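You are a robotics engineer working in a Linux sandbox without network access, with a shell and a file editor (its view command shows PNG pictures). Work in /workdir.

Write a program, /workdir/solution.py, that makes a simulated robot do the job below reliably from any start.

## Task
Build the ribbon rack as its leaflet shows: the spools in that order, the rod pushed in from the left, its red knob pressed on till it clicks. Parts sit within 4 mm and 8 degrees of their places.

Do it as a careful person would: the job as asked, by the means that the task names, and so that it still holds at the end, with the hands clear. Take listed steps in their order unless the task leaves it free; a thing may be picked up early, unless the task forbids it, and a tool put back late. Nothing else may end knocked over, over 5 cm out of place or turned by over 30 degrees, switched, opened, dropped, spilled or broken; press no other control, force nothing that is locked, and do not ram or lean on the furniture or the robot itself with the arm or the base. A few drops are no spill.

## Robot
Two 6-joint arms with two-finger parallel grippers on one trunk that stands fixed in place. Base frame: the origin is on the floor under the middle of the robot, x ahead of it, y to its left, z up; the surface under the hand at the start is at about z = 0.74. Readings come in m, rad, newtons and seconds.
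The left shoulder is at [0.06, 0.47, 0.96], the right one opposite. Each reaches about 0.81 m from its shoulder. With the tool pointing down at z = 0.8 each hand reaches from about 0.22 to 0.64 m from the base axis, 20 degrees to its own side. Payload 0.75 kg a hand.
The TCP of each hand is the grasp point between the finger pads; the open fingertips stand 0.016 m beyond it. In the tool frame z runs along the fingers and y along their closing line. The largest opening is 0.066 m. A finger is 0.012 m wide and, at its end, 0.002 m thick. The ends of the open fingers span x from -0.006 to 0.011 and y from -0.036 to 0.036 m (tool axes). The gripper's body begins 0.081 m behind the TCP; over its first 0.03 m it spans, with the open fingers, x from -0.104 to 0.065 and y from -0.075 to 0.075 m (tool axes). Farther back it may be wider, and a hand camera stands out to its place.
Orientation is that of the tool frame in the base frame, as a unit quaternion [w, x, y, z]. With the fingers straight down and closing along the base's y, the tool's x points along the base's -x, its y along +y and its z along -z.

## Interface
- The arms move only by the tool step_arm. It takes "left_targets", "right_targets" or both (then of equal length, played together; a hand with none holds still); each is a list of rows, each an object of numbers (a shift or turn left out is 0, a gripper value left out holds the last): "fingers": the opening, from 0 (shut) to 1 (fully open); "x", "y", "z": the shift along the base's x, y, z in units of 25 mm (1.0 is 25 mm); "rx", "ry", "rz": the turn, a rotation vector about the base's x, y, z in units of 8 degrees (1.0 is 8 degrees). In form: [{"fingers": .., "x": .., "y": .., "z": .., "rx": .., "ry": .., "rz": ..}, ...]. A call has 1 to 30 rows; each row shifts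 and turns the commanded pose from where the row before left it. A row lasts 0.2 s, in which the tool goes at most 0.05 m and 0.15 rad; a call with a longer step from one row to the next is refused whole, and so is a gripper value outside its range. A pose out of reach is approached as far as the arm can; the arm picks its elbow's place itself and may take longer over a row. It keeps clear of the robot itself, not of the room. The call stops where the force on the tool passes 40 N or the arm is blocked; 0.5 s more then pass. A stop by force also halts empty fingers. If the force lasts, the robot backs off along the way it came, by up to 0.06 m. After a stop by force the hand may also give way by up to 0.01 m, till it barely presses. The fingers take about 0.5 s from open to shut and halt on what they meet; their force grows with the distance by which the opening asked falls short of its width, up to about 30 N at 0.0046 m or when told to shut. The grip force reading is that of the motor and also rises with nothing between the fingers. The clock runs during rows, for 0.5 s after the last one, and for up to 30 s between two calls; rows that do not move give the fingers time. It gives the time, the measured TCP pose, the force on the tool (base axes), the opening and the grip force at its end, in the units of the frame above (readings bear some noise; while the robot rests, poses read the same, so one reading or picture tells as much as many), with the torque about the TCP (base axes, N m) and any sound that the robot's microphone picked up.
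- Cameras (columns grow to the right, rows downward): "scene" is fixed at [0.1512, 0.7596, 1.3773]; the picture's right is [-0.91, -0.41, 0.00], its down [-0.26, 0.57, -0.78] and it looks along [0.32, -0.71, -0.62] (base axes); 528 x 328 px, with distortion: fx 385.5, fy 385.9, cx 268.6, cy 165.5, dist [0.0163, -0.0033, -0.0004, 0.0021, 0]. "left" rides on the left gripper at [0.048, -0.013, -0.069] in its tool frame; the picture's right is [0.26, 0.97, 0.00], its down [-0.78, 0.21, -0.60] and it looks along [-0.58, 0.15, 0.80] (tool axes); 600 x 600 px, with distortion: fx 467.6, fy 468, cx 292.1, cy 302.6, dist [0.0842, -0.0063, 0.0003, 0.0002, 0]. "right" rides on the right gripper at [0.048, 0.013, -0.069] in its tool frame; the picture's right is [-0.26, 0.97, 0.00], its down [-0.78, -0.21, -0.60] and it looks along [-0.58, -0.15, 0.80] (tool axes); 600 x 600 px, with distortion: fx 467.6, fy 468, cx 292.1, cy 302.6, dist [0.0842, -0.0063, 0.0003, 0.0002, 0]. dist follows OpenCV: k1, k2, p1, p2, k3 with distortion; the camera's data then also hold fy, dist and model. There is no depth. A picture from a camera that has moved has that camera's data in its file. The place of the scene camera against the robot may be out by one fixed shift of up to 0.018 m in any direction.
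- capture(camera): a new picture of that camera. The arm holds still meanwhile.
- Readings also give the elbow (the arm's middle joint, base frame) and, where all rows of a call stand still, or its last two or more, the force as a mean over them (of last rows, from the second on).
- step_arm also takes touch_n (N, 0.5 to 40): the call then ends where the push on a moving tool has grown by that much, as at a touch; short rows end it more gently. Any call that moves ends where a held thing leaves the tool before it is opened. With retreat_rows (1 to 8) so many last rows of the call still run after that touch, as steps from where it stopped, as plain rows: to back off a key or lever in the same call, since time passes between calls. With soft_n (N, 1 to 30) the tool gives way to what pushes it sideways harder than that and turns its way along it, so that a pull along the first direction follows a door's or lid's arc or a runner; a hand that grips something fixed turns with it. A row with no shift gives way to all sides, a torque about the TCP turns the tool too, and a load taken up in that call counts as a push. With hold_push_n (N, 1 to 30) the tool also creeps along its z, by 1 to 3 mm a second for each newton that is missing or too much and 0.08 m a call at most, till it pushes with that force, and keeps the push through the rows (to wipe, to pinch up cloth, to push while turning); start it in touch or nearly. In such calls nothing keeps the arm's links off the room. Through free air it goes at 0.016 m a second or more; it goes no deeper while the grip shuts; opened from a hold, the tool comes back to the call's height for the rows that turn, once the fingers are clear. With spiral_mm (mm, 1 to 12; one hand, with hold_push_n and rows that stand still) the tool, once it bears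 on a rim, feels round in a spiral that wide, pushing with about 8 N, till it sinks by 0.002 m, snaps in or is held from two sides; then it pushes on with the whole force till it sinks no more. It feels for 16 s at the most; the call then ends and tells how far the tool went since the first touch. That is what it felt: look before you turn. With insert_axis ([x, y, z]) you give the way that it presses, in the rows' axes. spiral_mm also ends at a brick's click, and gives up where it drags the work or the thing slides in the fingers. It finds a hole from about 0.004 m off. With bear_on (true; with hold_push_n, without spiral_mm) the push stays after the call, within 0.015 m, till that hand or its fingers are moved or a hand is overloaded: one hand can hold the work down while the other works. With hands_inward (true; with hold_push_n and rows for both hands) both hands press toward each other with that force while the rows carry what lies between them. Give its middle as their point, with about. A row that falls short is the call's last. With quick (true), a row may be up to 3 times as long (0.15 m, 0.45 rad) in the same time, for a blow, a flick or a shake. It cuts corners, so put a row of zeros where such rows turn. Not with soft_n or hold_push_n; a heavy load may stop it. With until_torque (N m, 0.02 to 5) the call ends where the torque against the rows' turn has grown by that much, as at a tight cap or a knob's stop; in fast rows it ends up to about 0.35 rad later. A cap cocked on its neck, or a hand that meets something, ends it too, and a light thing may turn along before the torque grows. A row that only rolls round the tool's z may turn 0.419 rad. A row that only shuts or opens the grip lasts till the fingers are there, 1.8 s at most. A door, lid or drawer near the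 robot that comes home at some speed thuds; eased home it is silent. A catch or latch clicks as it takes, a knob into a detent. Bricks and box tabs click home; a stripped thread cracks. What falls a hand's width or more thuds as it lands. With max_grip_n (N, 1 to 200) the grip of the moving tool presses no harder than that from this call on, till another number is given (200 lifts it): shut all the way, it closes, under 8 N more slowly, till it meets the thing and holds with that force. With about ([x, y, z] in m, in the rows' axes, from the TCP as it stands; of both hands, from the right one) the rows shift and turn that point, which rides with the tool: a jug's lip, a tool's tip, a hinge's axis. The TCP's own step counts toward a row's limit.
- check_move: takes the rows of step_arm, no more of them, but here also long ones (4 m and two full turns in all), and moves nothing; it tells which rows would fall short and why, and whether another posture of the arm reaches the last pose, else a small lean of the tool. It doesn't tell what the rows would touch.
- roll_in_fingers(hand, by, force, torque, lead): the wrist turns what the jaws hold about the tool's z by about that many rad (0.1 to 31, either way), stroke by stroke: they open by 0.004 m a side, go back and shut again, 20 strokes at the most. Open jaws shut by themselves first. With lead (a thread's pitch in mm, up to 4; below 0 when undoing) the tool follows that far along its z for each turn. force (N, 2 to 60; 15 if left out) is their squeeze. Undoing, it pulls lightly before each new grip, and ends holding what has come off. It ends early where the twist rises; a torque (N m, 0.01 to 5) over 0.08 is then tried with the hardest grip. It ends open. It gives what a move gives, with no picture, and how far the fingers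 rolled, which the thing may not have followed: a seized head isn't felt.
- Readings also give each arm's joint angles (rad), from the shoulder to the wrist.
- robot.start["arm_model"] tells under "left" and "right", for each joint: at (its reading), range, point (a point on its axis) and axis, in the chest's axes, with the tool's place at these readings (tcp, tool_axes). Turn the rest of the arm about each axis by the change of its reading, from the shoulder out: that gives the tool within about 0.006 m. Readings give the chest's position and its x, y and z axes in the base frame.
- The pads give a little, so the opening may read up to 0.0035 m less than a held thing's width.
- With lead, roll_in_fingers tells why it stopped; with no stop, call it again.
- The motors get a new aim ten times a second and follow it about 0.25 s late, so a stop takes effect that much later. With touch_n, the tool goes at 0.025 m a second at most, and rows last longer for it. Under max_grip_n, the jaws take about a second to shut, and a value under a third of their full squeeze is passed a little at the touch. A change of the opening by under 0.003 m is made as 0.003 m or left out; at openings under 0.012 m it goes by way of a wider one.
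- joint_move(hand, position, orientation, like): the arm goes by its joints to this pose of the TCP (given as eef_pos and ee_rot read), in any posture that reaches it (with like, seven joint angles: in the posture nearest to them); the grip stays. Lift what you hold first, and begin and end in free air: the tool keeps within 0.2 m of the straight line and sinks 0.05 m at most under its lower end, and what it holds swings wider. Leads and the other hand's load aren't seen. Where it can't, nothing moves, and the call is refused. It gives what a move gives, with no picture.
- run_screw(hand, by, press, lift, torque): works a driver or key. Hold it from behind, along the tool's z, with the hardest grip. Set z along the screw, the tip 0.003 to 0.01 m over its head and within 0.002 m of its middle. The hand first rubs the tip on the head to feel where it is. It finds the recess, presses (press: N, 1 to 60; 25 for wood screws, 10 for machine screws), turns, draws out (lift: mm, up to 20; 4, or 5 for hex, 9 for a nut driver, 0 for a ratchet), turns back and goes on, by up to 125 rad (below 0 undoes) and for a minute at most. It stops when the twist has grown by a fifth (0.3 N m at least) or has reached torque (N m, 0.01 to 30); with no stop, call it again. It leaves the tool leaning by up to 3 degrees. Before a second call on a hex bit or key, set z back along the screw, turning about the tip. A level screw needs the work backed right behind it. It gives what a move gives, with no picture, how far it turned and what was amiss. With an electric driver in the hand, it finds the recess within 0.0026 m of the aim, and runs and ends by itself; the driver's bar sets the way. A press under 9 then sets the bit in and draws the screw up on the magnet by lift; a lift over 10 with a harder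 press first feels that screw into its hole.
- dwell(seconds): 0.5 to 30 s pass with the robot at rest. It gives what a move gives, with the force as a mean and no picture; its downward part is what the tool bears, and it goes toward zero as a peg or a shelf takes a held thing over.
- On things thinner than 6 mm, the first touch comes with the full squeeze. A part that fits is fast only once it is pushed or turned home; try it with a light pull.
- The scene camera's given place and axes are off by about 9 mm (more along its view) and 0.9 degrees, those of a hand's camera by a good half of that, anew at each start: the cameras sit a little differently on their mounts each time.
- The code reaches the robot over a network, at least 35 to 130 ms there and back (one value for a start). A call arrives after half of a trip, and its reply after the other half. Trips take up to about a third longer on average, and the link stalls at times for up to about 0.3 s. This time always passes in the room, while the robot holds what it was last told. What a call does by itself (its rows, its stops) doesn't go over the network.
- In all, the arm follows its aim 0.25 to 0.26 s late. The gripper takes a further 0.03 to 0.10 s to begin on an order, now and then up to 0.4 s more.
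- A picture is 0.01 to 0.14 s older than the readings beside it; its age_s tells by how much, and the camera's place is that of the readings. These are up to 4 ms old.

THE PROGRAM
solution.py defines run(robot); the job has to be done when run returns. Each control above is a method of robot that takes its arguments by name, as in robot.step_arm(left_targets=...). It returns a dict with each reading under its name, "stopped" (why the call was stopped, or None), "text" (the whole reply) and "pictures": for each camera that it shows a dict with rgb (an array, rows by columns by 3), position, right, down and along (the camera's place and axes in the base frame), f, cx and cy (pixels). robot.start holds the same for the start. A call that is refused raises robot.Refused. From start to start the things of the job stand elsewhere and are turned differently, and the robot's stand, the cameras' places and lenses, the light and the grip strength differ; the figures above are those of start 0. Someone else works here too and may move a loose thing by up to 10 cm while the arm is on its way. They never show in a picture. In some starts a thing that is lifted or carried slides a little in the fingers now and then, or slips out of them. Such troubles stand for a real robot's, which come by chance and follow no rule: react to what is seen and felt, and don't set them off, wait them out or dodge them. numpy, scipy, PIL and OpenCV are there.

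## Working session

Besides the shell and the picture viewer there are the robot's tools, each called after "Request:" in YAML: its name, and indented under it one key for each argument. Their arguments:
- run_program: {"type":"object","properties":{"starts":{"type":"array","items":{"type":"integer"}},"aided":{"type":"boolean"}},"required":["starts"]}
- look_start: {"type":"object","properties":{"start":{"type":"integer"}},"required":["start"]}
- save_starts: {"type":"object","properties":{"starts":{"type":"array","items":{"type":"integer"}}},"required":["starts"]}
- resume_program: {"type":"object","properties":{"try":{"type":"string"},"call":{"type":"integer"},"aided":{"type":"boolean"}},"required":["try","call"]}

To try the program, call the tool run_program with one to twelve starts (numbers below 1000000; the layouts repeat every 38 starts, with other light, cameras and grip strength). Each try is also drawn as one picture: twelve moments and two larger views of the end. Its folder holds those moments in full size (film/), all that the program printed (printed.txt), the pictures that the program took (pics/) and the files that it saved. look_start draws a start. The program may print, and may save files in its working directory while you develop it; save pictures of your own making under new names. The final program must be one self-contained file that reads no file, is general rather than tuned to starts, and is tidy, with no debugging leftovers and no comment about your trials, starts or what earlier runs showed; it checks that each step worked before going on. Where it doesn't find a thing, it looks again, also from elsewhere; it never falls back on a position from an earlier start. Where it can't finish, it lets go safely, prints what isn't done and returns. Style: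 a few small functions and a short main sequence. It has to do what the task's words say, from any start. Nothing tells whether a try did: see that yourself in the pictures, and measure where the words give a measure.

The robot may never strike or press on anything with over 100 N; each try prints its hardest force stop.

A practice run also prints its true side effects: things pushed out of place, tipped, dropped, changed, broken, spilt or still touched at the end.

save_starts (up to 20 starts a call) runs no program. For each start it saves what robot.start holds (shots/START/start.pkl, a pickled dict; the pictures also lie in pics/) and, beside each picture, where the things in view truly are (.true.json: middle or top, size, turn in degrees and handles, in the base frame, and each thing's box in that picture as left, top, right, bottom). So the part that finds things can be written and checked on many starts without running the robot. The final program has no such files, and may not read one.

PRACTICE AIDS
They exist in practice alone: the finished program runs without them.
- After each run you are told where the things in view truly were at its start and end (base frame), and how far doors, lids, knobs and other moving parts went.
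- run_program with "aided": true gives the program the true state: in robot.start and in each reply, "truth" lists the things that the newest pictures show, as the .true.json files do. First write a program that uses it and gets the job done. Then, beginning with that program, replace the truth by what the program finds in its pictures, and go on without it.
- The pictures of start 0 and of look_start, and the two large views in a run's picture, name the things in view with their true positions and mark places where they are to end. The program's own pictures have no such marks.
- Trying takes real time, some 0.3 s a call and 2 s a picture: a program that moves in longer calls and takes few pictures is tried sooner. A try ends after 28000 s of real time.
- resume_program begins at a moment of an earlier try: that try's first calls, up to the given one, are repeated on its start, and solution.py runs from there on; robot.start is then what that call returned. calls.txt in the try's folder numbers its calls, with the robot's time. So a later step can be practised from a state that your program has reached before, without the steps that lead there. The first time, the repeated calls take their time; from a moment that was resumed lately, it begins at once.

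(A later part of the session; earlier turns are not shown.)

```bash
cd /workdir; cat src/e_arm.py src/f_bench.py
```

```text
# ---------------------------------------------------------------- arms

UPPER_ARM, FOREARM, HAND, BEND = 0.3059, 0.3, 0.1997, 0.1958
SPAN = 0.595             # the farthest that the wrist is sent from the shoulder
STIFFNESS = np.array([80, 200, 200, 55, 60, 15])    # of the joints, in N m / rad
WIDEST = 0.066
CLEAR = TABLE + 0.105    # all things on the table are lower than this


def upright(x, y, z, yaw=0, tilt=0):
    """A tool pose with the fingers down; a tilt swings their tips away from the camera."""
    return pose(np.stack(np.broadcast_arrays(x, y, z), -1)) @ turn('z', yaw) @ turn('y', 180 - np.asarray(tilt))


def camera_pose(picture):
    axes = Rotation.from_matrix(np.c_[picture['right'], picture['down'], picture['along']])
    return pose(np.array(picture['position']), axes.as_matrix())


def eased(rows):
    """Shares of the way after each row, starting and ending gently."""
    count = int(np.ceil(rows + min(3, 3 * np.sqrt(rows))))
    middles = np.arange(max(1, count)) + 0.5
    speeds = np.minimum(1, np.minimum(middles, middles[::-1]) / 3)
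    return np.cumsum(speeds) / speeds.sum()


class Arm(Frame):
    """The true pose of a hand. Its unknowns are the errors of the joint readings."""

    def __init__(self, robot, belief, side):
        super().__init__(belief)
        self.robot, self.side, self.sign = robot, side, 1 if side == 'left' else -1
        self.shoulder = np.array([0.06, 0.47 * self.sign, 0.96])
        self.errors, self.sense = np.zeros(6), np.zeros(6)
        self.load, self.hold, self.parked, self.heard = None, None, False, ''
        self.angles = self.inverse(self.reading(robot.start))
        self.aim, self.opening = self.angles + self.lag(self.angles), robot.start[side + '_opening']
        self.mount = inv(self.forward(self.angles)[0]) @ camera_pose(robot.start['pictures'][side])
        self.camera = Frame(belief, self, self.mount)
        self.loosen(np.diag(np.array([1.5, 1.5, 1.5, 3, 2.5, 2]) * DEG) ** 2)
        self.camera.loosen(doubt(self.mount, self.mount, 5, 0.5))

    def forward(self, angles):
        """The tool's pose at these joint angles, and its slopes in the tool's axes."""
        waist = spin('z', angles[0])
        forearm = waist @ spin('y', angles[1] + angles[2])
        rolled = forearm @ spin('z', angles[3])
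        tool = rolled @ spin('y', angles[4]) @ spin('z', angles[5])
        elbow = self.shoulder + UPPER_ARM * (waist @ spin('y', angles[1] + BEND))[:, 2]
        wrist = elbow + FOREARM * forearm[:, 2]
        tip = wrist + HAND * tool[:, 2]
        axes = np.array([waist[:, 2], waist[:, 1], waist[:, 1], forearm[:, 2], rolled[:, 1], tool[:, 2]])
        levers = tip - [self.shoulder, self.shoulder, elbow, wrist, wrist, wrist]
        return pose(tip, tool), np.c_[np.cross(axes, levers) @ tool, axes @ tool].T

    def wrist(self, T):
        return T[..., :3, 3] - HAND * T[..., :3, 2] - self.shoulder

    def inverse(self, T, span=UPPER_ARM + FOREARM):
        x, y, z = np.moveaxis(self.wrist(T), -1, 0)
        square = np.minimum(x * x + y * y + z * z, span ** 2)
        elbow = np.arccos(np.clip((square - UPPER_ARM ** 2 - FOREARM ** 2) / (2 * UPPER_ARM * FOREARM), -1, 1))
        waist = np.arctan2(y, x)
        upper = np.arctan2(np.hypot(x, y), z) - np.arctan2(FOREARM * np.sin(elbow), UPPER_ARM + FOREARM * np.cos(elbow))
        R = spin('y', -upper - elbow) @ spin('z', -waist) @ T[..., :3, :3]
        return np.stack([waist, upper - BEND, elbow + BEND, np.arctan2(R[..., 1, 2], R[..., 0, 2]),
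                         np.arccos(np.clip(R[..., 2, 2], -1, 1)), np.arctan2(R[..., 2, 1], -R[..., 2, 0])], -1)

    def joints(self, T):
        """The joints' readings at which the tool truly is at T."""
        return self.inverse(T, SPAN) - self.errors

    def strain(self, T):
        """How awkward tool poses are for this arm; infinite where it cannot take them."""
        angles, span = np.abs(self.inverse(T) - self.errors), norm(self.wrist(T), axis=-1)
        able = ((span < 0.59) & (span > 0.16) & (angles[..., 3] < 2) & (angles[..., 5] < 2.9)
                & (angles[..., 4] > 0.3) & (angles[..., 4] < 2.1))
        return np.where(able, (np.maximum(0, span - 0.56) / 0.025) ** 2 + (angles[..., 5] / 2.9) ** 6
                        + (np.maximum(0, 0.6 - angles[..., 4]) / 0.25) ** 2, np.inf)

    @property
    def pose(self):
        return self.forward(self.angles + self.errors)[0]

    def slopes(self):
        return self.forward(self.angles + self.errors)[1] @ super().slopes()

    def correct(self, step):
        self.errors += step

    def reading(self, reply):
        rotation = Rotation.from_quat(np.roll(reply[self.side + '_ee_rot'], -1)).as_matrix()
        return pose(np.array(reply[self.side + '_eef_pos']), rotation)

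    def note(self, T):
        """Takes in a reading of the tool's pose. The joints' errors drift as the arm moves."""
        angles = self.inverse(T)
        self.loosen(np.eye(6) * 4e-6 * norm(angles - self.angles))
        self.angles = angles

    def look(self):
        picture = self.robot.capture(camera=self.side)['pictures'][self.side]
        self.note(camera_pose(picture) @ inv(self.mount))
        return View(picture)

    def lag(self, angles):
        """How far the joints stay behind their aim, by sag and by friction against their last movement."""
        lever = norm(self.wrist(self.forward(angles)[0])[:2])
        return (np.array([0, -46 * lever, -7, 0, 0, 0]) + self.sense * (3.6, 22 * lever, 4, 2, 1.5, 4.7)) / 1000

    def rows(self, path):
        """The rows that lead the joints through a list of angles, allowing for their lag."""
        rows, turned = [], self.angles.copy()
        for angles in path:
            moves = abs(angles - turned) > 0.0015
            self.sense[moves], turned[moves] = np.sign(angles - turned)[moves], angles[moves]
            before, self.aim = self.forward(self.aim)[0], angles + self.lag(angles)
            after = self.forward(self.aim)[0]
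            rotation = Rotation.from_matrix(after[:3, :3] @ before[:3, :3].T).as_rotvec()
            steps = np.r_[(after - before)[:3, 3] / 0.025, rotation / (8 * DEG)]
            count = int(max(norm(steps[:3]) / 1.9, norm(steps[3:]) / 1.03)) + 1
            rows += [dict(zip(('x', 'y', 'z', 'rx', 'ry', 'rz'), (steps / count).tolist())) for _ in range(count)]
        return rows

    def take_in(self, reply, touching):
        """Notes where a move ended. In touch the joints trail their aim by more than the lag, so the aim is kept."""
        self.note(self.reading(reply))
        self.opening, self.heard = reply[self.side + '_opening'], self.heard + str(reply.get('heard') or '')
        if reply['stopped'] or not touching:
            self.aim = self.angles + self.lag(self.angles)

    def send(self, rows, touching=False, opening=None):
        if opening is not None:
            rows[0]['fingers'] = min(1.0, float(opening / WIDEST))
        for first in range(0, len(rows), 30):
            reply = self.robot.step_arm(**{self.side + '_targets': rows[first:first + 30]})
            self.take_in(reply, touching or first + 30 < len(rows))
            if reply['stopped']:
                raise Trouble(f'the {self.side} arm stopped: {reply["stopped"]}')

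    def line(self, T, speed):
        """Joint angles along a straight way to T, at a speed in mm a row."""
        start, step = self.pose, between(self.pose, T)
        shares = eased(max(norm(step[:3]) / (speed * MM), norm(step[3:]) / 0.08))
        return self.joints(start @ twist(shares[:, None] * step))

    def curve(self, start, T):
        """Joint angles along the joints' direct way from some angles to T."""
        change = self.joints(T) - start
        poses = [self.forward(start + share * change)[0] for share in np.linspace(0, 1, 11)]
        rows = 10 * max(max(norm(step[:3]) / 0.034, norm(step[3:]) / 0.115) for step in map(between, poses, poses[1:]))
        return start + eased(rows)[:, None] * change

    def glide(self, T, speed=15, touching=False, opening=None):
        self.send(self.rows(self.line(T, speed)), touching, opening)

    def feed(self, T, side, rim=0, tip=np.eye(4)):
        """Brings the tool to T from one side, in short steps that trim out what the joints' friction leaves over.

        A tip that rides on the tool is kept in line till it is past a rim, so many mm short of its goal; from
        there on the hole guides it. Gives the mm that are left where it is held up.
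        """
        trim, gaps, wanted = np.zeros(3), [], None
        while len(gaps) < 30:
            miss = ((self.pose - T) @ tip)[:3, 3] / MM
            gaps.append(miss @ side)
            astray, guided = miss - gaps[-1] * side, gaps[-1] < rim - 3
            if gaps[-1] < 1 or len(gaps) > 5 and gaps[-5] - gaps[-1] < 1:
                break
            behind = 0 if wanted is None else gaps[-1] - wanted
            trim = np.clip(trim - 0.6 * (behind * side + astray * (not guided)), -6, 6)
            wanted = max(0, gaps[-1] - (5 if guided else 3 if norm(astray) < 1.2 else 1.5))
            self.send(self.rows([self.joints(shift(*trim + wanted * side) @ T)]), touching=True)
            print('   feed', (miss @ T[:3, :3] * 0 + miss).round(1))
        return gaps[-1]

    def feel(self, side):
        """Presses the load against a rim and feels round for the hole."""
        reply = self.robot.step_arm(**{self.side + '_targets': [{}, {}]}, hold_push_n=6, spiral_mm=5,
                                    insert_axis=(-side).tolist())
        self.take_in(reply, touching=False)

    def give(self, force):
        """How far the joints' aim must lie beyond them for the tool to press with a force."""
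        T, slopes = self.forward(self.angles)
        return force @ T[:3, :3] @ slopes[:3] / STIFFNESS

    def raised(self, T):
        """T, lifted so that the hand and its load clear all things on the table."""
        points = carry(self.load.local, self.load.kind.shape.corners) if self.load else np.zeros((0, 3))
        lowest = carry(T, np.r_[points, [(0, 0, 0.02)]])[:, 2].min()
        return shift(z=max(0, CLEAR - lowest) / MM) @ T

    def travel(self, T):
        """Goes up, across and down to T; empty fingers open on the way."""
        path, above = list(self.line(self.raised(self.pose), 25)), self.raised(T)
        path += list(self.curve(path[-1], above))
        path += list(self.curve(path[-1], T))
        self.parked = False
        self.send(self.rows(path), opening=None if self.load else WIDEST)

    def vantage(self, point, distance, heading=0, tilt=-15, either_way=False):
        """A pose from which the camera sees a point, as near to a given heading and tilt as the arm allows."""
        yaws, tilts = np.meshgrid(np.arange(-135, 136, 15), np.arange(-20, 31, 5))
        poses = upright(0, 0, 0, yaws, tilts)
        poses[..., :3, 3] = point - carry(poses @ self.camera.local, np.array([(0, -0.08, 1)]) * distance)[..., 0, :]
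        poses[..., 2, 3] = np.maximum(poses[..., 2, 3], CLEAR + 0.02)
        astray = (yaws - heading + 90) % 180 - 90 if either_way else yaws - heading
        cost = self.strain(poses) + (astray / 25) ** 2 + ((tilts - tilt) / 20) ** 2
        cost[poses[..., 0, 3] < 0.21] = np.inf
        if cost.min() == np.inf:
            raise Trouble(f'the {self.side} hand cannot look at {point.round(2)}')
        return self.raised(poses.reshape(-1, 4, 4)[cost.argmin()])

    def park(self):
        if not self.parked:
            self.travel(upright(0.31, 0.46 * self.sign, 0.99))
            self.parked = True

    def grip(self, opening):
        self.send([{}], True, opening)


# ---------------------------------------------------------------- the parts on the table

# Where to look for a missing part: distance ahead, distance to either side of the base, and heading.
SWEEP = [(0.28, 0.05, 90), (0.42, 0.22, 0), (0.27, 0.25, 90), (0.57, 0.12, 0), (0.42, 0.04, 0), (0.42, 0.36, 0),
         (0.56, 0.28, 45)]


class Part(Frame):
    """A part rides on a hand while it is held and on the base once it is fitted."""

    def __init__(self, belief, name, kind, colour, place=None):
        super().__init__(belief)
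        self.name, self.kind, self.colour, self.place = name, kind, colour, place
        self.holder, self.handled, self.missed, self.seated = None, False, False, False

    def loosen(self, spread):
        """A round part's roll about its own axis is left as it is."""
        keep = np.array([1, 1, 1, 1, self.kind.keeps != (0, 1, 0) and self.kind.keeps != (0, 2, 0), 1])
        super().loosen(spread * keep * keep[:, None])

    def slide(self, mm, degrees):
        """Allows for the part having slid and turned on what it rests on."""
        self.loosen(doubt(self.pose, pose(self.pose[:3, 3]), (mm, mm, 0), (0, 0, degrees)))

    def middle(self):
        corners = self.kind.shape.corners
        return carry(self.pose, (corners.min(0) + corners.max(0))[None] / 2)[0]

    def rests(self):
        upright, *others = self.kind.rests
        if self.kind.nest and not self.handled:
            upright = shift(z=4) @ upright
        return [upright] + others * (self.handled or self.missed)

    def nested(self):
        return self.kind.nest and not self.handled and abs(self.local[2, 1]) < 0.5

    def suppose(self, T, mm, degrees):
        """Takes it that the part rests at T, give or take a slide and a turn."""
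        self.local = T
        height, tilt = (1.5, 2.5) if self.nested() else (0.4, 0.3)
        self.reset(None, T, doubt(T, pose(T[:3, 3]), (mm, mm, height), (tilt, tilt, degrees)))
        if self.nested():
            self.holder = T

    def forget(self):
        self.parent, self.local, self.seated = None, None, False
        if not self.handled:
            self.holder = None

    def lies_at(self, T, mm):
        """Whether neither the part's middle nor its ends are farther than this from where a pose has them."""
        miss = inv(T) @ self.pose
        return max(norm(miss[:3, 3]), self.kind.misturn(miss) * self.kind.length / 2) < mm * MM


def levelled(T, rest):
    """The pose nearest to T that rests on the table in a given way."""
    R = T[:3, :3] @ rest[:3, :3].T
    return pose(T[:3, 3] * (1, 1, 0), spin('z', np.arctan2(R[1, 0] - R[0, 1], R[0, 0] + R[1, 1]))) @ rest


def heading_of(direction):
    return np.arctan2(direction[1], direction[0]) / DEG


def overlap(part, T, other, U):
    return other.kind.shape.holds(carry(inv(U) @ T, part.kind.shape.points), 8 * MM).mean() > 0.3


class Bench:
    """Both arms, the base and the parts, and the looking that keeps their poses up to date."""

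    def __init__(self, robot):
        self.robot, self.belief = robot, Belief(5 + len(STEPS))
        self.left, self.right = self.arms = [Arm(robot, self.belief, side) for side in SIDES]
        self.base = Part(self.belief, 'base', BASE, 'blue')
        self.parts = [Part(self.belief, *step) for step in STEPS]
        self.bare = np.zeros(GRID.shape[:2], bool)

    def known(self, but=None):
        return [part for part in [self.base] + self.parts if part is not but and part.local is not None
                and (part.parent is not self.base or self.base.local is not None)]

    def fitted(self):
        return [part for part in self.parts if part.parent is self.base]

    def obstacles(self, but=None):
        holders = [(part.kind.nest, part.holder) for part in self.parts if part.holder is not None]
        return [(part.kind.shape, part.pose) for part in self.known(but)] + holders

    def fit(self, arm, view, shape, colour, guess, slopes, spread=0, screens=()):
        """Fits a shape that is expected at a pose in the camera's frame; also gives the filter's update."""
        prior = slopes @ self.belief.spread @ slopes.T + spread + doubt(guess, guess, 0.2, 0.15)
        fit = Fit(view, shape, colour, guess, prior, [(other, inv(arm.camera.pose) @ T) for other, T in screens])
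        step = between(guess, fit.pose)
        if step @ inv(prior) @ step > 60:
            fit.match = fit.outline = 0
        return fit, lambda: self.belief.update(slopes, prior, step, fit.spread)

    def fit_fingers(self, arm, view):
        fit, update = self.fit(arm, view, finger_shape(arm.opening, -34), 'black', *arm.seen_by(arm.camera))
        if fit.outline > 0.3:
            update()

    def fit_part(self, arm, view, part):
        screens = self.obstacles(part) + [(finger_shape(arm.opening), arm.pose)]
        return self.fit(arm, view, part.kind.shape, part.colour, *part.seen_by(arm.camera), screens=screens)

    def observe(self, arm, view, part, least=0.55):
        """Refines a part's pose from a view. Gives the fit, with a match of 0 if the view doesn't bear it out."""
        fit, update = self.fit_part(arm, view, part)
        if fit.match < least or fit.share < 0.12:
            fit.match = 0
            return fit
        update()
        if part.nested():
            part.holder = part.pose
        return fit

    def discover(self, arm, view, parts):
        """Looks for parts anywhere in a view. Where several guesses fit one patch, the best has it."""
        guesses, claimed = [], [(part, part.pose) for part in self.known() if part not in parts]
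        for part in parts:
            riders = [other for other in self.parts if other.parent is part]
            for rest in part.rests():
                for T in candidates(view, arm.camera.pose, part, riders, rest):
                    part.suppose(T, 40, 30)
                    fit = self.fit_part(arm, view, part)[0]
                    if min(fit.outline, fit.apart) > 0.6 and fit.share > 0.3:
                        guesses.append((fit, part, levelled(arm.camera.pose @ fit.pose, rest), 0.3 if riders else 0.5))
            part.forget()
        for fit, part, T, share in sorted(guesses, key=lambda guess: -guess[0].outline - guess[0].detail):
            if part.local is None and not any(other.colour == part.colour and overlap(part, T, other, U)
                                              for other, U in claimed):
                claimed.append((part, T))
                part.suppose(T, 40, 10)
                clear = fit.outline * fit.detail * fit.apart > part.kind.clarity * (0.8 if part.missed else 1)
                if not (clear and fit.share > share and self.observe(arm, view, part, 0.6).match):
                    part.forget()

    def scan(self, arm, view):
        """Refines what is known, looks for what is not, and notes where the table is bare."""
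        for part in self.known():
            fit = self.observe(arm, view, part)
            if not fit.match and fit.share > 0.6 and part.parent is None and part is not self.base:
                part.forget()
        for group in ([self.base], self.parts):
            self.discover(arm, view, [part for part in group if part.local is None])
        self.note_bare(arm, view)

    def note_bare(self, arm, view):
        self.bare |= view.from_above(view.shows('table'), arm.camera.pose, TABLE) > 0.9

    def use(self, arm):
        """Makes room for an arm to work."""
        for other in self.arms:
            if other is not arm:
                other.park()

    def peer(self, arm, *args, **options):
        T = arm.vantage(*args, **options)
        self.use(arm)
        arm.travel(T)
        return arm.look()

    def nearer(self, point):
        """The arm to look at a point with; near the middle, the one that is out already."""
        return max(self.arms, key=lambda arm: point[1] * arm.sign - 0.12 * arm.parked)

    def search(self, wanted, points, distance=0.38):
        """Looks at one point after another till the wanted parts are found."""
        for x, y, heading in points:
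            if all(part.local is not None for part in wanted):
                return
            point = np.array([x, y, TABLE])
            arm = self.nearer(point)
            with suppress(Trouble):
                self.scan(arm, self.peer(arm, point, distance, heading, either_way=True))

    def surroundings(self):
        y = 0.05 if self.base.local is None else self.base.pose[1, 3]
        return [(x, y + side * aside, heading) for x, aside, heading in SWEEP for side in (-1, 1)]

    def locate(self, part):
        """Finds a part afresh, in a view that is centred on it."""
        long = part.kind in (BAR, ROD)
        distance = 0.19 + part.kind.length / 2
        for attempt in range(4):
            self.search([part], self.surroundings())
            if part.local is None:
                part.missed = True
                break
            point, arm = part.middle(), self.nearer(part.middle())
            heading = heading_of(part.pose[:, 1]) if long else -20 * arm.sign
            view = self.peer(arm, point, distance, heading + (0, 0, 40, -40)[attempt], either_way=True)
            for other in [self.base] + self.parts:
                if (other.kind, other.colour, other.parent) == (part.kind, part.colour, None):
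                    other.forget()
            self.scan(arm, view)
            if part.local is None:
                self.search([part], [(*point[:2], 0), (*point[:2], 90)])
            elif norm(part.middle() - point) < 0.055 and (part.kind is not KNOB or self.orient_knob(arm, part)):
                return
        raise Trouble(f'the {part.name} was not found')

    def orient_knob(self, arm, knob):
        """Looks at an end of the knob to tell which one has the hole."""
        view = self.peer(arm, knob.middle(), 0.2, heading_of(knob.pose[:, 1]), tilt=10, either_way=True)
        knob.forget()
        self.discover(arm, view, [knob])
        if knob.local is None:
            return False
        T = inv(arm.camera.pose) @ knob.pose
        facing = unit(inv(T)[:3, 3])[1]
        middle, rim = (sample(view.log[..., 0], view.pixels(carry(T, np.array(ring) * MM))).mean()
                       for ring in (lathe([(10 * np.sign(facing), radius)], 12) for radius in (1.5, 7.8)))
        if (middle < rim - 0.2) != (facing > 0):
            knob.suppose(knob.pose @ turn('z', 180), 3, 5)
        return abs(facing) > 0.35

    def survey(self):
        """Calibrates both arms on their own fingers and on the base, and looks round."""
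        for arm in self.arms:
            view = View(self.robot.start['pictures'][arm.side])
            self.fit_fingers(arm, view)
            self.scan(arm, view)
        self.search([self.base], [(0.45, y, 0) for y in (0.05, -0.1, 0.2, -0.25)])
        self.locate(self.base)
        for arm in sorted(self.arms, key=lambda arm: arm.parked):
            middle = self.base.middle()
            for offset, distance, heading in [((0, 0), 0.26, -70), ((-0.03, 0.22), 0.36, 0), ((-0.16, 0.08), 0.38, -75)]:
                with suppress(Trouble):
                    point = middle + (offset[0], offset[1] * arm.sign, 0)
                    self.scan(arm, self.peer(arm, point, distance, heading * arm.sign))
```

```bash
cd /workdir; cat src/g_plan.py src/h_act.py src/i_main.py
```

```text
# ---------------------------------------------------------------- choosing arm, grip and where to set down

PLAY = 8 * MM            # how much wider than a part the fingers open round it
FINGERS = np.r_[finger_shape(0).corners, finger_shape(0).points[::9]]
BODY = MM * np.array(box(np.linspace(-104, 65, 5), np.linspace(-75, 75, 5), [-81]) + box((-104, 65), (-75, 75), [-111])
                     + box((30, 72), (-35, 0, 35), [-55]))


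def cells(points):
    index = np.clip(np.rint((points[..., :2] - GRID[0, 0]) / CELL).astype(int), 0, np.array(GRID.shape[:2]) - 1)
    return index[..., 0], index[..., 1]


def widened(image, mm):
    return cv2.dilate(np.float32(image), cv2.getStructuringElement(cv2.MORPH_ELLIPSE, (2 * round(mm * MM / CELL) + 1,) * 2))


class Relief:
    """The heights of all that a hand must keep off while it handles a part."""

    def __init__(self, bench, part):
        self.known = self.heights(bench.obstacles(part))
        explained = widened(np.maximum(self.known, self.heights([(part.kind.shape, part.pose)])) > TABLE + MM, 35)
        strange = widened(-widened(bench.bare + explained > 0, 3), 6) == 0
        self.known[GRID[..., 0] < 0.181] = 0.85    # the robot's own platform
        self.wary = np.maximum(widened(self.known, 5), strange * (TABLE + 0.085))
        self.free = widened((self.known > TABLE + MM) | (widened(bench.bare, 3) == 0), 15) == 0

    @staticmethod
    def heights(things):
        heights = np.full(GRID.shape[:2], TABLE, np.float32)
        for corners in sorted((carry(T, solid) for shape, T in things for solid in shape.solids), key=lambda c: c[:, 2].max()):
            paint(heights, [(corners[:, :2] - GRID[0, 0])[:, ::-1] / CELL], corners[:, 2].max())
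        return heights

    def effort(self, arm, kind, places, allowed=True):
        """The cost of each of a kind's grips on a part at each of some places; infinite if it cannot be taken."""
        cost = np.full((len(places), len(kind.grips)), np.inf)
        usable = np.flatnonzero(allowed & ((places[0] @ kind.grips)[:, 2, 2] < -np.cos(52 * DEG)))
        T = places[:, None] @ kind.grips[usable]
        tilt, lean = np.arcsin(-T[..., 2, 0]) / DEG, np.arcsin(T[..., 2, 1]) / DEG
        value = arm.strain(T) + ((tilt - kind.tilt) / 25) ** 2 + (lean / 15) ** 2 + 1.5 * (kind.widths[usable] > 0.04)
        able = np.nonzero(np.isfinite(value))
        apart = (kind.widths[usable][able[1], None, None] + PLAY) / 2 * np.sign(FINGERS) * (0, 1, 0)
        points = np.concatenate([carry(T[able], FINGERS + apart), carry(T[able], BODY)], 1)
        touches, nears = ((points[..., 2] < heights[cells(points)]).any(1) for heights in (self.known, self.wary))
        value[able] += np.where(touches, np.inf, 2.0 * nears)
        cost[:, usable] = value
        return cost

    def spots(self, kind):
        """Poses between the arms in which a part can be set down."""
        x, y, yaw = np.mgrid[250:480:30, -160:260:30, 0:360:15].reshape(3, -1)
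        poses = pose(np.c_[x, y, 0 * x] * MM) @ turn('z', yaw) @ kind.rests[0]
        return poses[self.free[cells(carry(poses, kind.shape.points[::8]))].all(1)]


class Leg:
    """One arm's carrying of a part: to a spot on the table, or into the rack if there is no spot."""

    def __init__(self, cost, bench, part, arm, take, leave, spot=None):
        self.cost, self.base, self.part, self.arm, self.take, self.spot = cost, bench.base, part, arm, take, spot
        self.twin = part.kind.grips[leave] @ inv(part.kind.grips[take])

    def goal(self):
        return self.base.pose @ self.part.place if self.spot is None else self.spot

    def tool(self, x=0, y=0, z=0):
        """The tool's pose that brings the part to an offset from its goal, turned whichever way suits the grip."""
        return self.goal() @ shift(x, y, z) @ self.twin @ inv(self.part.local)

    def miss(self):
        """How far the part is off its goal, in mm along the goal's axes."""
        return between(self.goal(), self.part.pose)[:3] / MM


def plan(bench, part):
    """The next leg of the easiest way to get a part into the rack."""
    kind, relief, goal = part.kind, Relief(bench, part), bench.base.pose @ part.place
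    take, fit, legs = {}, {}, []
    for arm in bench.arms:
        take[arm] = relief.effort(arm, kind, part.pose[None])[0]
        fit[arm] = relief.effort(arm, kind, goal[None], kind.final & (arm.side in kind.fitters))[0]
        fit[arm] += arm.strain(goal @ shift(*kind.entry) @ kind.grips) / 2
        costs = take[arm][:, None] + kind.unlike + fit[arm]
        legs.append(Leg(costs.min(), bench, part, arm, *np.unravel_index(costs.argmin(), costs.shape)))
    spots = relief.spots(kind) if min(leg.cost for leg in legs) > 4 else []
    if len(spots):
        onward = np.inf
        for arm in bench.arms:
            finish = (kind.unlike + fit[arm]).min(1)
            onward = np.minimum(onward, (relief.effort(arm, kind, spots, np.isfinite(finish)) + finish).min(1))
        for arm in bench.arms:
            fetch = take[arm][:, None] + kind.unlike
            costs = fetch.min(0) + relief.effort(arm, kind, spots, np.isfinite(fetch.min(0))) + onward[:, None] + 3
            spot, leave = np.unravel_index(costs.argmin(), costs.shape)
            legs.append(Leg(costs.min(), bench, part, arm, fetch[:, leave].argmin(), leave, spots[spot]))
    leg = min(legs, key=lambda leg: leg.cost)
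    if leg.cost == np.inf:
        raise Trouble(f'no hand can get at the {part.name}')
    return leg


def plan_rest(bench, arm):
    """The leg that lays an arm's load on the table again."""
    part, relief = arm.load, Relief(bench, arm.load)
    spots = relief.spots(part.kind)
    costs = relief.effort(arm, part.kind, spots, part.kind.unlike[arm.hold] == 0) if len(spots) else np.array(np.inf)
    if costs.min() == np.inf:
        raise Trouble(f'there is no room to lay the {part.name} down')
    spot, leave = np.unravel_index(costs.argmin(), costs.shape)
    return Leg(costs.min(), bench, part, arm, arm.hold, leave, spots[spot])


# ---------------------------------------------------------------- handling

def follow_rack(bench, arm, view):
    """Updates the rack's pose from a view; tells whether any of it was seen where it is believed to be."""
    bench.base.slide(0.7, 0.3)
    return any([bench.observe(arm, view, part).match for part in [bench.base] + bench.fitted()])


def sight(bench, arm, part, mm, degrees):
    """Takes a picture to check and refine where a resting part is."""
    view = arm.look()
    bench.note_bare(arm, view)
    if part.parent is None:
        bench.observe(arm, view, bench.base)
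    else:
        follow_rack(bench, arm, view)
    part.slide(mm, degrees)
    if not bench.observe(arm, view, part).match:
        raise Trouble(f'the {part.name} is not where it was expected')


def sight_load(bench, part, watcher=None):
    """Takes a picture to check how a part sits in the hand; tells whether the rack showed where it should."""
    arm = watcher or part.parent
    view = arm.look()
    seen = follow_rack(bench, arm, view)
    for mm, degrees in [(1, 2), (4, 8)]:
        part.loosen(doubt(part.local, PAD, (mm, 0.1, mm), (0.2, degrees, 0.2)))
        if bench.observe(arm, view, part).match:
            break
    return seen


def grasp(bench, arm, part, index):
    """Closes a hand on a part, guided by two pictures on the way."""
    grip, width = part.kind.grips[index], part.kind.widths[index]
    arm.travel(part.pose @ grip @ shift(z=-75))
    sight(bench, arm, part, 5, 5)
    arm.glide(part.pose @ grip @ shift(z=-30), opening=width + PLAY)
    sight(bench, arm, part, 1, 1)
    arm.feed(part.pose @ grip, -arm.pose[:3, 2])
    arm.grip(0)
    print('   gripped', arm.opening, (between(part.pose @ grip, arm.pose) * ([1e3] * 3 + [57.3] * 3)).round(1))
    if not -0.004 < arm.opening - width < 0.002:
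        raise Trouble(f'the {part.name} was not gripped')
    part.attach(arm)
    part.loosen(doubt(part.local, PAD, (0.5, 2, 0.7), (2, 1, 2)))
    part.tie(arm, inv(grip), doubt(part.local, PAD, (20, 0.3, 20), (1.5, 20, 1)))
    arm.load, arm.hold, part.handled = part, index, True


def withdraw(arm):
    """Eases off, opens the fingers a little and draws them back."""
    arm.load = None
    arm.glide(arm.pose)
    arm.grip(arm.opening + PLAY)
    arm.glide(arm.pose @ shift(z=-20), speed=6)
    arm.glide(arm.pose @ shift(z=-55), opening=WIDEST)


def leave(bench, part):
    """Lets go of a part that is in its place in the rack."""
    arm = part.parent
    part.reset(bench.base, part.place, doubt(part.place, part.place, 1, 1.5))
    withdraw(arm)


def set_down(bench, leg):
    """Lowers the load onto the table."""
    arm, part = leg.arm, leg.part
    arm.travel(leg.tool(z=30))
    sight_load(bench, part)
    arm.glide(leg.tool(z=6))
    arm.glide(leg.tool(z=-2), speed=4, touching=True)
    print('   down', leg.miss().round(1))
    part.suppose(leg.spot, 3, 3)
    withdraw(arm)
    sight(bench, arm, part, 1, 1)


def fetch(bench, part):
    """Takes a part with the hand that is to fit it, by way of the table if that hand cannot reach it."""
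    if part.parent is None:
        bench.locate(part)
    for _ in range(3):
        leg = plan(bench, part)
        print('   leg', part.name, leg.arm.side, round(leg.cost, 1), leg.spot is not None)
        bench.use(leg.arm)
        grasp(bench, leg.arm, part, leg.take)
        leg.arm.glide(shift(z=30) @ leg.arm.pose, speed=8)
        if leg.spot is None:
            return leg
        set_down(bench, leg)
    raise Trouble(f'the {part.name} could not be passed to the hand that fits it')


def approach(bench, leg, *offset):
    """Carries the load to an offset from its place. If the rack has been moved, it is looked for."""
    for _ in range(3):
        bench.use(leg.arm)
        leg.arm.travel(leg.tool(*offset))
        if sight_load(bench, leg.part):
            return
        bench.locate(bench.base)
    raise Trouble('the rack is not where it was expected')


# ---------------------------------------------------------------- fitting

def put(bench, leg):
    """Lowers a plate, the bar or a spool into its place."""
    arm, part, rim = leg.arm, leg.part, leg.part.kind.entry[2]
    for _ in range(4):
        approach(bench, leg, 0, 0, rim + 50)
        arm.glide(leg.tool(z=rim + 16))
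        sight_load(bench, part)
        up = leg.goal()[:3, 2]
        if arm.feed(leg.tool(z=-2), up, rim + 2, part.local) > 6:
            print('held up', part.name, leg.miss().round(1))
            arm.feel(up)
            arm.feed(leg.tool(z=-2), up, rim + 2, part.local)
        sight_load(bench, part)
        print('   down', leg.miss().round(1))
        if part.lies_at(leg.goal(), 3):
            return leave(bench, part)
        print('not seated', part.name, leg.miss().round(1))
        arm.glide(shift(z=rim) @ arm.pose, speed=6)
    raise Trouble(f'the {part.name} does not go into its place')


def watch(bench, leg, y):
    """Turns the right hand's camera on the rod's way, y mm left of its head's place."""
    bench.right.travel(bench.right.vantage((leg.goal() @ shift(y=y))[:3, 3], 0.33, 45, tilt=15))


def advance(bench, leg, out):
    """Pushes the rod on through one hole, till its head is so many mm out. A tip that catches shoves the rack."""
    for rise in (0.5, -1, 2):
        leg.arm.glide(leg.tool(y=out, z=rise), speed=5)
        bench.base.slide(4, 1)
        sight_load(bench, leg.part, bench.right)
        print('   out', out, leg.miss().round(1), _err(bench.base))
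        if leg.miss()[1] < out + 6:
            return
        print('rod caught', out, leg.miss().round(1))
        leg.arm.glide(leg.tool(y=out + 20), speed=5)
    raise Trouble('the rod catches on its way')


def thread(bench, leg):
    """Pushes the rod in from the left, hole by hole, while the other hand's camera watches."""
    arm, rod, entry = leg.arm, leg.part, ROD.entry[1]
    approach(bench, leg, 0, entry + 32, 6)
    watch(bench, leg, 20)
    for gap in (24, 16):
        sight_load(bench, rod, bench.right)
        bench.observe(arm, arm.look(), rod, least=0.3)
        arm.glide(leg.tool(y=entry + gap))
    sight_load(bench, rod, bench.right)
    arm.feed(leg.tool(y=entry + 2, z=0.5), leg.goal()[:3, 1], tip=rod.local @ shift(y=-201))
    print('   entry', (between(leg.goal(), rod.pose @ shift(y=-201)) * ([1e3] * 3 + [57.3] * 3)).round(1))
    try:
        for out in (180, 154):
            advance(bench, leg, out)
        watch(bench, leg, -80)
        for out in (118, 82, 46, 10, -1):
            advance(bench, leg, out)
    except Trouble:
        arm.glide(leg.tool(y=entry + 15), speed=6)
        raise
    leave(bench, rod)


def squeeze(bench, starts, force):
    """Both hands press toward each other along the rod with a force; gives how much nearer they have come."""
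    def closed():
        return (starts[0] - starts[1] - bench.left.pose + bench.right.pose)[:3, 3] @ way

    way = bench.base.pose[:3, 1]
    rows = [arm.rows([arm.joints(pose(-arm.sign * way * closed() / 2) @ start) + arm.give(-arm.sign * way * force)])
            for arm, start in zip(bench.arms, starts)]
    left, right = (some + [{}] * (max(map(len, rows)) - len(some)) for some in rows)
    reply = bench.robot.step_arm(left_targets=left, right_targets=right)
    for arm in bench.arms:
        arm.take_in(reply, touching=True)
    print('   squeeze', force, [((a.pose - s)[:3, 3] * 1e3).round(1) for a, s in zip(bench.arms, starts)], round(closed() * 1e3, 1), reply.get('heard'))
    if reply['stopped']:
        raise Trouble(f'the arms stopped: {reply["stopped"]}')
    return closed()


def click(bench):
    """Presses harder step by step till the knob is heard to click, then tries it with a light pull."""
    starts = [arm.pose for arm in bench.arms]
    for force in range(2, 27, 2):
        squeeze(bench, starts, force)
        if 'snap' in bench.right.heard or 'click' in bench.right.heard:
            eased_off, pulled, _ = (squeeze(bench, starts, force) for force in (0, -3, 0))
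            return eased_off - pulled < 3 * MM
    squeeze(bench, starts, 0)
    return False


def press(bench, leg):
    """Presses the knob onto the rod's tip while the left hand holds the rod's head."""
    arm, knob, rod, entry = leg.arm, leg.part, bench.parts[-2], KNOB.entry[1]
    approach(bench, leg, 0, entry - 35, 8)
    grasp(bench, bench.left, rod, Relief(bench, rod).effort(bench.left, ROD, rod.pose[None], ROD.final).argmin())
    try:
        for rise in (0.8, 1.5, 0):
            arm.glide(leg.tool(y=entry - 15), speed=6)
            sight_load(bench, knob)
            arm.heard = ''
            arm.feed(leg.tool(y=-3, z=rise), -leg.goal()[:3, 1], -entry - 3, knob.local)
            print('   on', leg.miss().round(1))
            if click(bench):
                return leave(bench, knob)
            print('no click')
        raise Trouble('the knob does not click')
    except Trouble:
        arm.glide(leg.tool(y=entry - 15), speed=6)
        raise
    finally:
        leave(bench, rod)


# ---------------------------------------------------------------- the job

def verify(bench):
    """Looks at the rack, from more sides if need be, till each of its parts has been seen in its place."""
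    doubtful, seen = bench.fitted(), set()
    for arm, aside, heading in [(None, 0, 0), (bench.left, 0.05, -60), (bench.right, -0.05, 60), (None, 0, -30)]:
        point = bench.base.middle() + (0, aside, 0)
        arm = arm or bench.nearer(point)
        view = bench.peer(arm, point, 0.27, heading)
        bench.base.slide(2, 1)
        if not bench.observe(arm, view, bench.base).match:
            bench.locate(bench.base)
            continue
        for part in doubtful:
            part.loosen(doubt(part.local, part.local, 1, 1.5))
            part.seated = False
            if bench.observe(arm, view, part).match:
                seen.add(part)
                part.seated = part.lies_at(bench.base.pose @ part.place, 3.5)
        doubtful = [part for part in doubtful if not part.seated]
        if not doubtful:
            return
    for part in set(doubtful) - seen:
        part.forget()
    raise Trouble('not in place: ' + ', '.join(part.name for part in doubtful))


def recover(bench):
    """After a failed step, lays down what a hand still holds and draws the fingers back."""
    for arm in bench.arms:
        with suppress(Trouble):
            arm.send([{}])
            if arm.load and arm.opening > arm.load.kind.widths[arm.hold] - 4 * MM:
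                bench.use(arm)
                set_down(bench, plan_rest(bench, arm))
        if arm.load:
            arm.load.forget()
        if arm.opening < WIDEST - 5 * MM:
            with suppress(Trouble):
                withdraw(arm)


def build(bench):
    """Takes the leaflet's steps that are still open, in their order."""
    if bench.base.local is None:
        bench.survey()
    for part in bench.parts:
        if not part.seated:
            {ROD: thread, KNOB: press}.get(part.kind, put)(bench, fetch(bench, part))
            verify(bench)


def run(robot):
    bench = Bench(robot)
    for _ in range(8):
        try:
            build(bench)
            break
        except (Trouble, robot.Refused) as trouble:
            print('Trouble:', trouble)
            recover(bench)
    for arm in bench.arms:
        with suppress(Trouble):
            arm.park()
    missing = [part.name for part in bench.parts if not part.seated]
    print('Not fitted: ' + ', '.join(missing) if missing else 'The rack is built.')
```

```bash
cd /workdir; cat tmp/dev.py; cat tmp/ed.py tmp/lib.py tmp/t2.py; ls tmp runs; nproc; free -g
```

```text
# ================================================================ development harness
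import pickle, time, os
np.set_printoptions(precision=2, suppress=True, linewidth=220)
_LOG = []
_say = print
_TXT = []


def print(*a):
    _TXT.append(' '.join(map(str, a)))
    if os.environ.get('ECHO') or not _TXT[-1].startswith('   '):
        _say(*a)

_STATE = dict(n=0, clock=0, truth=[], t0=time.time())


class _Robot:
    def __init__(s, r):
        s.r, s.start, s.Refused = r, r.start, r.Refused
        _LOG.append(('start', {}, s.strip(r.start)))

    def strip(s, reply):
        out = {k: v for k, v in reply.items() if k != 'pictures'}
        out['pictures'] = {c: {**p, 'rgb': cv2.imencode('.png', p['rgb'])[1]} for c, p in reply.get('pictures', {}).items() if c != 'scene'}
        return out

    def __getattr__(s, name):
        def call(**kw):
            reply = getattr(s.r, name)(**kw)
            _LOG.append((name, kw, s.strip(reply)))
            _STATE['clock'] = reply.get('clock', _STATE['clock'])
            if reply.get('truth') is not None and name == 'capture':
                _STATE['truth'] = reply['truth']
            if reply.get('stopped') or 'out of reach' in reply['text'] or reply.get('heard'):
                print('!!', len(_LOG) - 1, name, reply.get('stopped'), [l for l in reply['text'].split('\n') if not l.startswith(('left', 'right', 'chest', 'clock'))])
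            return reply
        return call


_CENTRE = {id(BASE): ((0, 0, 22), 'ribbon rack base'), id(PLATE): ((-18.5, 0, -12), 'end plate'), id(BAR): ((0, 0, 0), 'measuring bar'),
           id(SPOOL): ((0, 0, 0), 'ribbon spool'), id(ROD): ((0, -96, 0), 'ribbon rod'), id(KNOB): ((0, 0, 0), 'rod knob')}


def _err(part):
    if part.local is None:
        return ''
    c, name = _CENTRE[id(part.kind)]
    p = carry(part.pose, np.array([c]) * MM)[0]
    ts = [t for t in _STATE['truth'] if t['name'] == name]
    y = part.pose[:3, 1]
    out = 'at %s yaw %.1f' % ((p * 1e3).round(1), np.degrees(np.arctan2(y[1], y[0])))
    if ts:
        t = min(ts, key=lambda t: norm(t['centre'] - p))
        out += ' ERR %s (yaw %s tilt %s)' % (((p - t['centre']) * 1e3).round(1), t['yaw'], t['tilt'])
    return out


def _draw(view):
    if not hasattr(view, 'im'):
        view.im = np.clip(view.rgb[..., ::-1] * (215 / np.percentile(view.rgb, 97)), 0, 255).astype(np.uint8).copy()
    return view.im


_view_init = View.__init__
_VIEWS = []


def _view(self, picture):
    _view_init(self, picture)
    self.n = len(_LOG) - 1
    self.tag = ''
    _flush()
    _VIEWS.append(self)


def _flush():
    while _VIEWS:
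        v = _VIEWS.pop()
        im = _draw(v)[::-1, ::-1].copy()
        cv2.putText(im, f'{v.n} {v.tag}', (4, 18), 0, 0.55, (255, 255, 255), 1)
        cv2.imwrite(f'ov_{_STATE["n"]:03d}.jpg', im, [cv2.IMWRITE_JPEG_QUALITY, 88])
        _STATE['n'] += 1


View.__init__ = _view
_fit_init = Fit.__init__
_LAST = {}


def _fit(self, view, shape, colour, guess, spread, screens=()):
    t = time.time()
    _fit_init(self, view, shape, colour, guess, spread, screens)
    _LAST.update(fit=self, match=self.outline, guess=guess, dt=time.time() - t)
    if self.share and (_STATE.get('draw') or colour == 'black'):
        e = Edges(view, shape, self.pose, screens)
        col = (0, 255, 0) if self.match > 0.65 else (0, 255, 255) if self.match > 0.4 else (0, 0, 255)
        for u in e.pixels:
            cv2.circle(_draw(view), tuple(np.round(u * 8).astype(int)), 5, col, -1, cv2.LINE_AA, 3)
    if colour == 'black':
        print('   fingers match %.2f' % self.match, between(guess, self.pose) * ([1e3] * 3 + [57.3] * 3))


Fit.__init__ = _fit
_observe = Bench.observe


def _obs(self, arm, view, part, *a, **k):
    _STATE['draw'] = 1
    ok = _observe(self, arm, view, part, *a, **k)
    _STATE['draw'] = 0
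    f = _LAST['fit']
    if f.share:
        view.tag += f'{part.name.split()[0]}:{_LAST["match"]:.2f} '
        print('   ov%d #%d %s %-16s %s m %.2f d %.2f sh %.2f step %s %s' % (_STATE['n'], view.n, arm.side[0], part.name, 'ok' if ok.match else 'NO', _LAST['match'], f.detail, f.share,
              (between(_LAST['guess'], f.pose) * ([1e3] * 3 + [57.3] * 3)).round(1), _err(part)))
    return ok


Bench.observe = _obs


def _trace(name, show=lambda *a, **k: ''):
    f = globals()[name]

    def g(*a, **k):
        print('   == %s #%d t=%.0f %s' % (name, len(_LOG) - 1, _STATE['clock'], show(*a, **k)))
        return f(*a, **k)
    globals()[name] = g


def _tilt(T):
    return 'tcp %s yaw %.0f tilt %.0f lean %.0f' % ((T[:3, 3] * 1e3).round(0), heading_of(-T[:3, 0]), -np.arcsin(T[2, 0]) / DEG, np.arcsin(T[2, 1]) / DEG)


_trace('grasp', lambda b, arm, part, i, *a: f'{arm.side} {part.name} w {part.kind.widths[i]} ' + _tilt(part.pose @ part.kind.grips[i]))
_trace('verify')
_trace('recover')
for _n in ('put', 'set_down', 'thread', 'press'):
    if _n in globals():
        _trace(_n, lambda b, leg: f'{leg.arm.side} {leg.part.name} ' + _tilt(leg.tool()))
_run = run


def run(robot):
    try:
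        _run(_Robot(robot))
    finally:
        _flush()
        open('log.txt', 'w').write('\n'.join(_TXT) + '\n')
        pickle.dump(_LOG, open('log.pkl', 'wb'))
        print('calls', len(_LOG), 'clock', _STATE['clock'], 'real', round(time.time() - _STATE['t0']), 'cpu', round(time.process_time()))


def _frames(b):
    return [b.left, b.right, b.left.camera, b.right.camera, b.base] + b.parts


def _dump(b):
    fs = _frames(b)
    state = [{k: (('frame', fs.index(v)) if isinstance(v, Frame) else v) for k, v in f.__dict__.items()
              if k not in ('belief', 'robot', 'kind', 'block', 'place')} for f in fs]
    pickle.dump(dict(frames=state, spread=b.belief.spread, bare=b.bare, start=_LOG[0][2], offset=_OFF[0]), open('ck_%03d.pkl' % (len(_LOG) - 1 + _OFF[0]), 'wb'))


def _restore(b):
    d = pickle.load(open(RESUME, 'rb'))
    fs = _frames(b)
    for f, s in zip(fs, d['frames']):
        f.__dict__.update({k: fs[v[1]] if isinstance(v, tuple) and v[:1] == ('frame',) else v for k, v in s.items()})
    b.belief.spread[:], b.bare = d['spread'], d['bare']


_OFF = [0]
RESUME = globals().get('RESUME')
if RESUME:
    Bench.survey = _restore
    _OFF[0] = int(RESUME[-7:-4])
    _robot_init = _Robot.__init__

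    def _ri(s, r):
        st = pickle.load(open(RESUME, 'rb'))['start']
        s.r, s.Refused = r, r.Refused
        s.start = {**st, 'pictures': {c: {**p, 'rgb': cv2.imdecode(p['rgb'], 1)} for c, p in st['pictures'].items()}}
        _LOG.append(('start', {}, st))
    _Robot.__init__ = _ri
_locate = Bench.locate


def _loc(b, part):
    print('   == locate #%d t=%.0f %s' % (len(_LOG) - 1, _STATE['clock'], part.name))
    _dump(b)
    return _locate(b, part)


Bench.locate = _loc
def sub(f,a,b):
    f='/workdir/'+f if not f.startswith('/') else f
    s=open(f).read(); assert s.count(a)==1,(f,a,s.count(a)); open(f,'w').write(s.replace(a,b))
def cut(f,a,b,new):
    f='/workdir/'+f
    s=open(f).read(); i=s.index(a); j=s.index(b,i+1) if b else len(s); open(f,'w').write(s[:i]+new+s[j:])
import glob,sys,types
m=types.ModuleType('sol'); src=''.join(open(f).read() for f in sorted(glob.glob('/workdir/src/*.py')))
open('/workdir/tmp/_sol.py','w').write(src)
sys.path.insert(0,'/workdir/tmp')
from _sol import *
import _sol
np.set_printoptions(precision=3,suppress=True,linewidth=200)
# planner test on the true layouts
from lib import *
import pickle,json,glob,time,sys
def truth(s):
    T={}
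    for f in glob.glob(f'/workdir/shots/{s}/pics/*.true.json'):
        for t in json.load(open(f))['things']: T[t['name'],tuple(t['centre'])]=t
    return list(T.values())
def setup(s):
    class Rb: start=pickle.load(open(f'/workdir/shots/{s}/start.pkl','rb'))
    b=Bench(Rb); T=truth(s); b.bare[:]=True
    def g(n): return [t for t in T if t['name']==n]
    def put(part,t,yaw,c):
        R=turn('z',yaw)@part.rests()[0]; R[:2,3]=(np.array(t['centre'])-R[:3,:3]@np.array(c)*MM)[:2]; part.suppose(R,1,1)
    put(b.base,g('ribbon rack base')[0],0,(0,0,0))
    for p,t in zip(b.parts[:2],g('end plate')): put(p,t,t['yaw']+90,(-18.5,0,0))
    for p,t in zip(b.parts[2:3],g('measuring bar')): put(p,t,t['yaw']+90,(0,0,0))
    for p,t in zip(b.parts[3:7],g('ribbon spool')): put(p,t,t['yaw']+180,(0,0,0))
    for p,t in zip(b.parts[7:8],g('ribbon rod')): put(p,t,t['yaw']-90,(0,-96,0))
    for p,t in zip(b.parts[8:9],g('rod knob')): put(p,t,t['yaw']-180,(0,0,0))
    return b
if __name__=='__main__':
  for s in eval(sys.argv[1]):
    b=setup(s); out=[]; t0=time.time()
    for p in b.parts:
        if p.local is None: out.append('?'); continue
        o=p.name.split()[0][:4]+':'
        for k in range(3):
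            try: leg=plan(b,p)
            except Trouble: o+='FAIL'; break
            T=p.pose@p.kind.grips[leg.take]; U=leg.target()@p.kind.grips[leg.take]
            o+='%s%.0f(%d,%d)'%(leg.arm.side[0].upper(),leg.cost,round(-np.arcsin(T[2,0])/DEG),round(-np.arcsin(U[2,0])/DEG)); p.handled=True
            if leg.spot is None: break
            p.suppose(leg.spot,1,1)
        p.reset(b.base,p.place,np.eye(6)*1e-6); out.append(o)
    print(s,' '.join(out),'%.0fs'%(time.time()-t0))
runs:
002_start1
004_start1
005_start1
006_start8
007_start8
008_start12
008_start3
009_start8
010_start8
011_start12
011_start3
011_start7
011_start8
012_start4
013_start4
014_start4
015_start4
016_start4
017_start1
017_start2
017_start3
018_start2
019_start2
020_start4
021_start0
021_start1
021_start13
021_start2
021_start5
021_start8
022_start13
024_start0
024_start13
024_start34
024_start8

tmp:
_sol.py
a.png
armfit.py
b.png
b1.png
b2.png
base_cal.pkl
basefit.py
basefit2.py
chk.py
cl.py
cls.py
col.py
dev.py
dims.py
dims2.py
ds.pkl
ds.py
e1.py
e2.py
e3.py
e4.py
e5.py
e6.py
e7.py
ed.py
f1.py
fd.py
fingfit.py
fr.py
hb.py
k2.py
kin.py
knob.png
kp.py
lb.py
lf.py
lib.py
main_a.py
main_b.py
main_exp.py
main_f.py
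main_k.py
main_r.py
main_survey.py
mont.py
ov.py
pl.py
plate.png
platefit.py
replay.py
rod.png
rp
shapes.py
show.py
sl.py
spool.png
src_v1
st.py
t1.py
t2.py
tab.py
vis.py
xlib.py
xlib2.py
zoom.py
2
               total        used        free      shared  buff/cache   available
Mem:               3           0           3           0           0           3
Swap:              0           0           0
```

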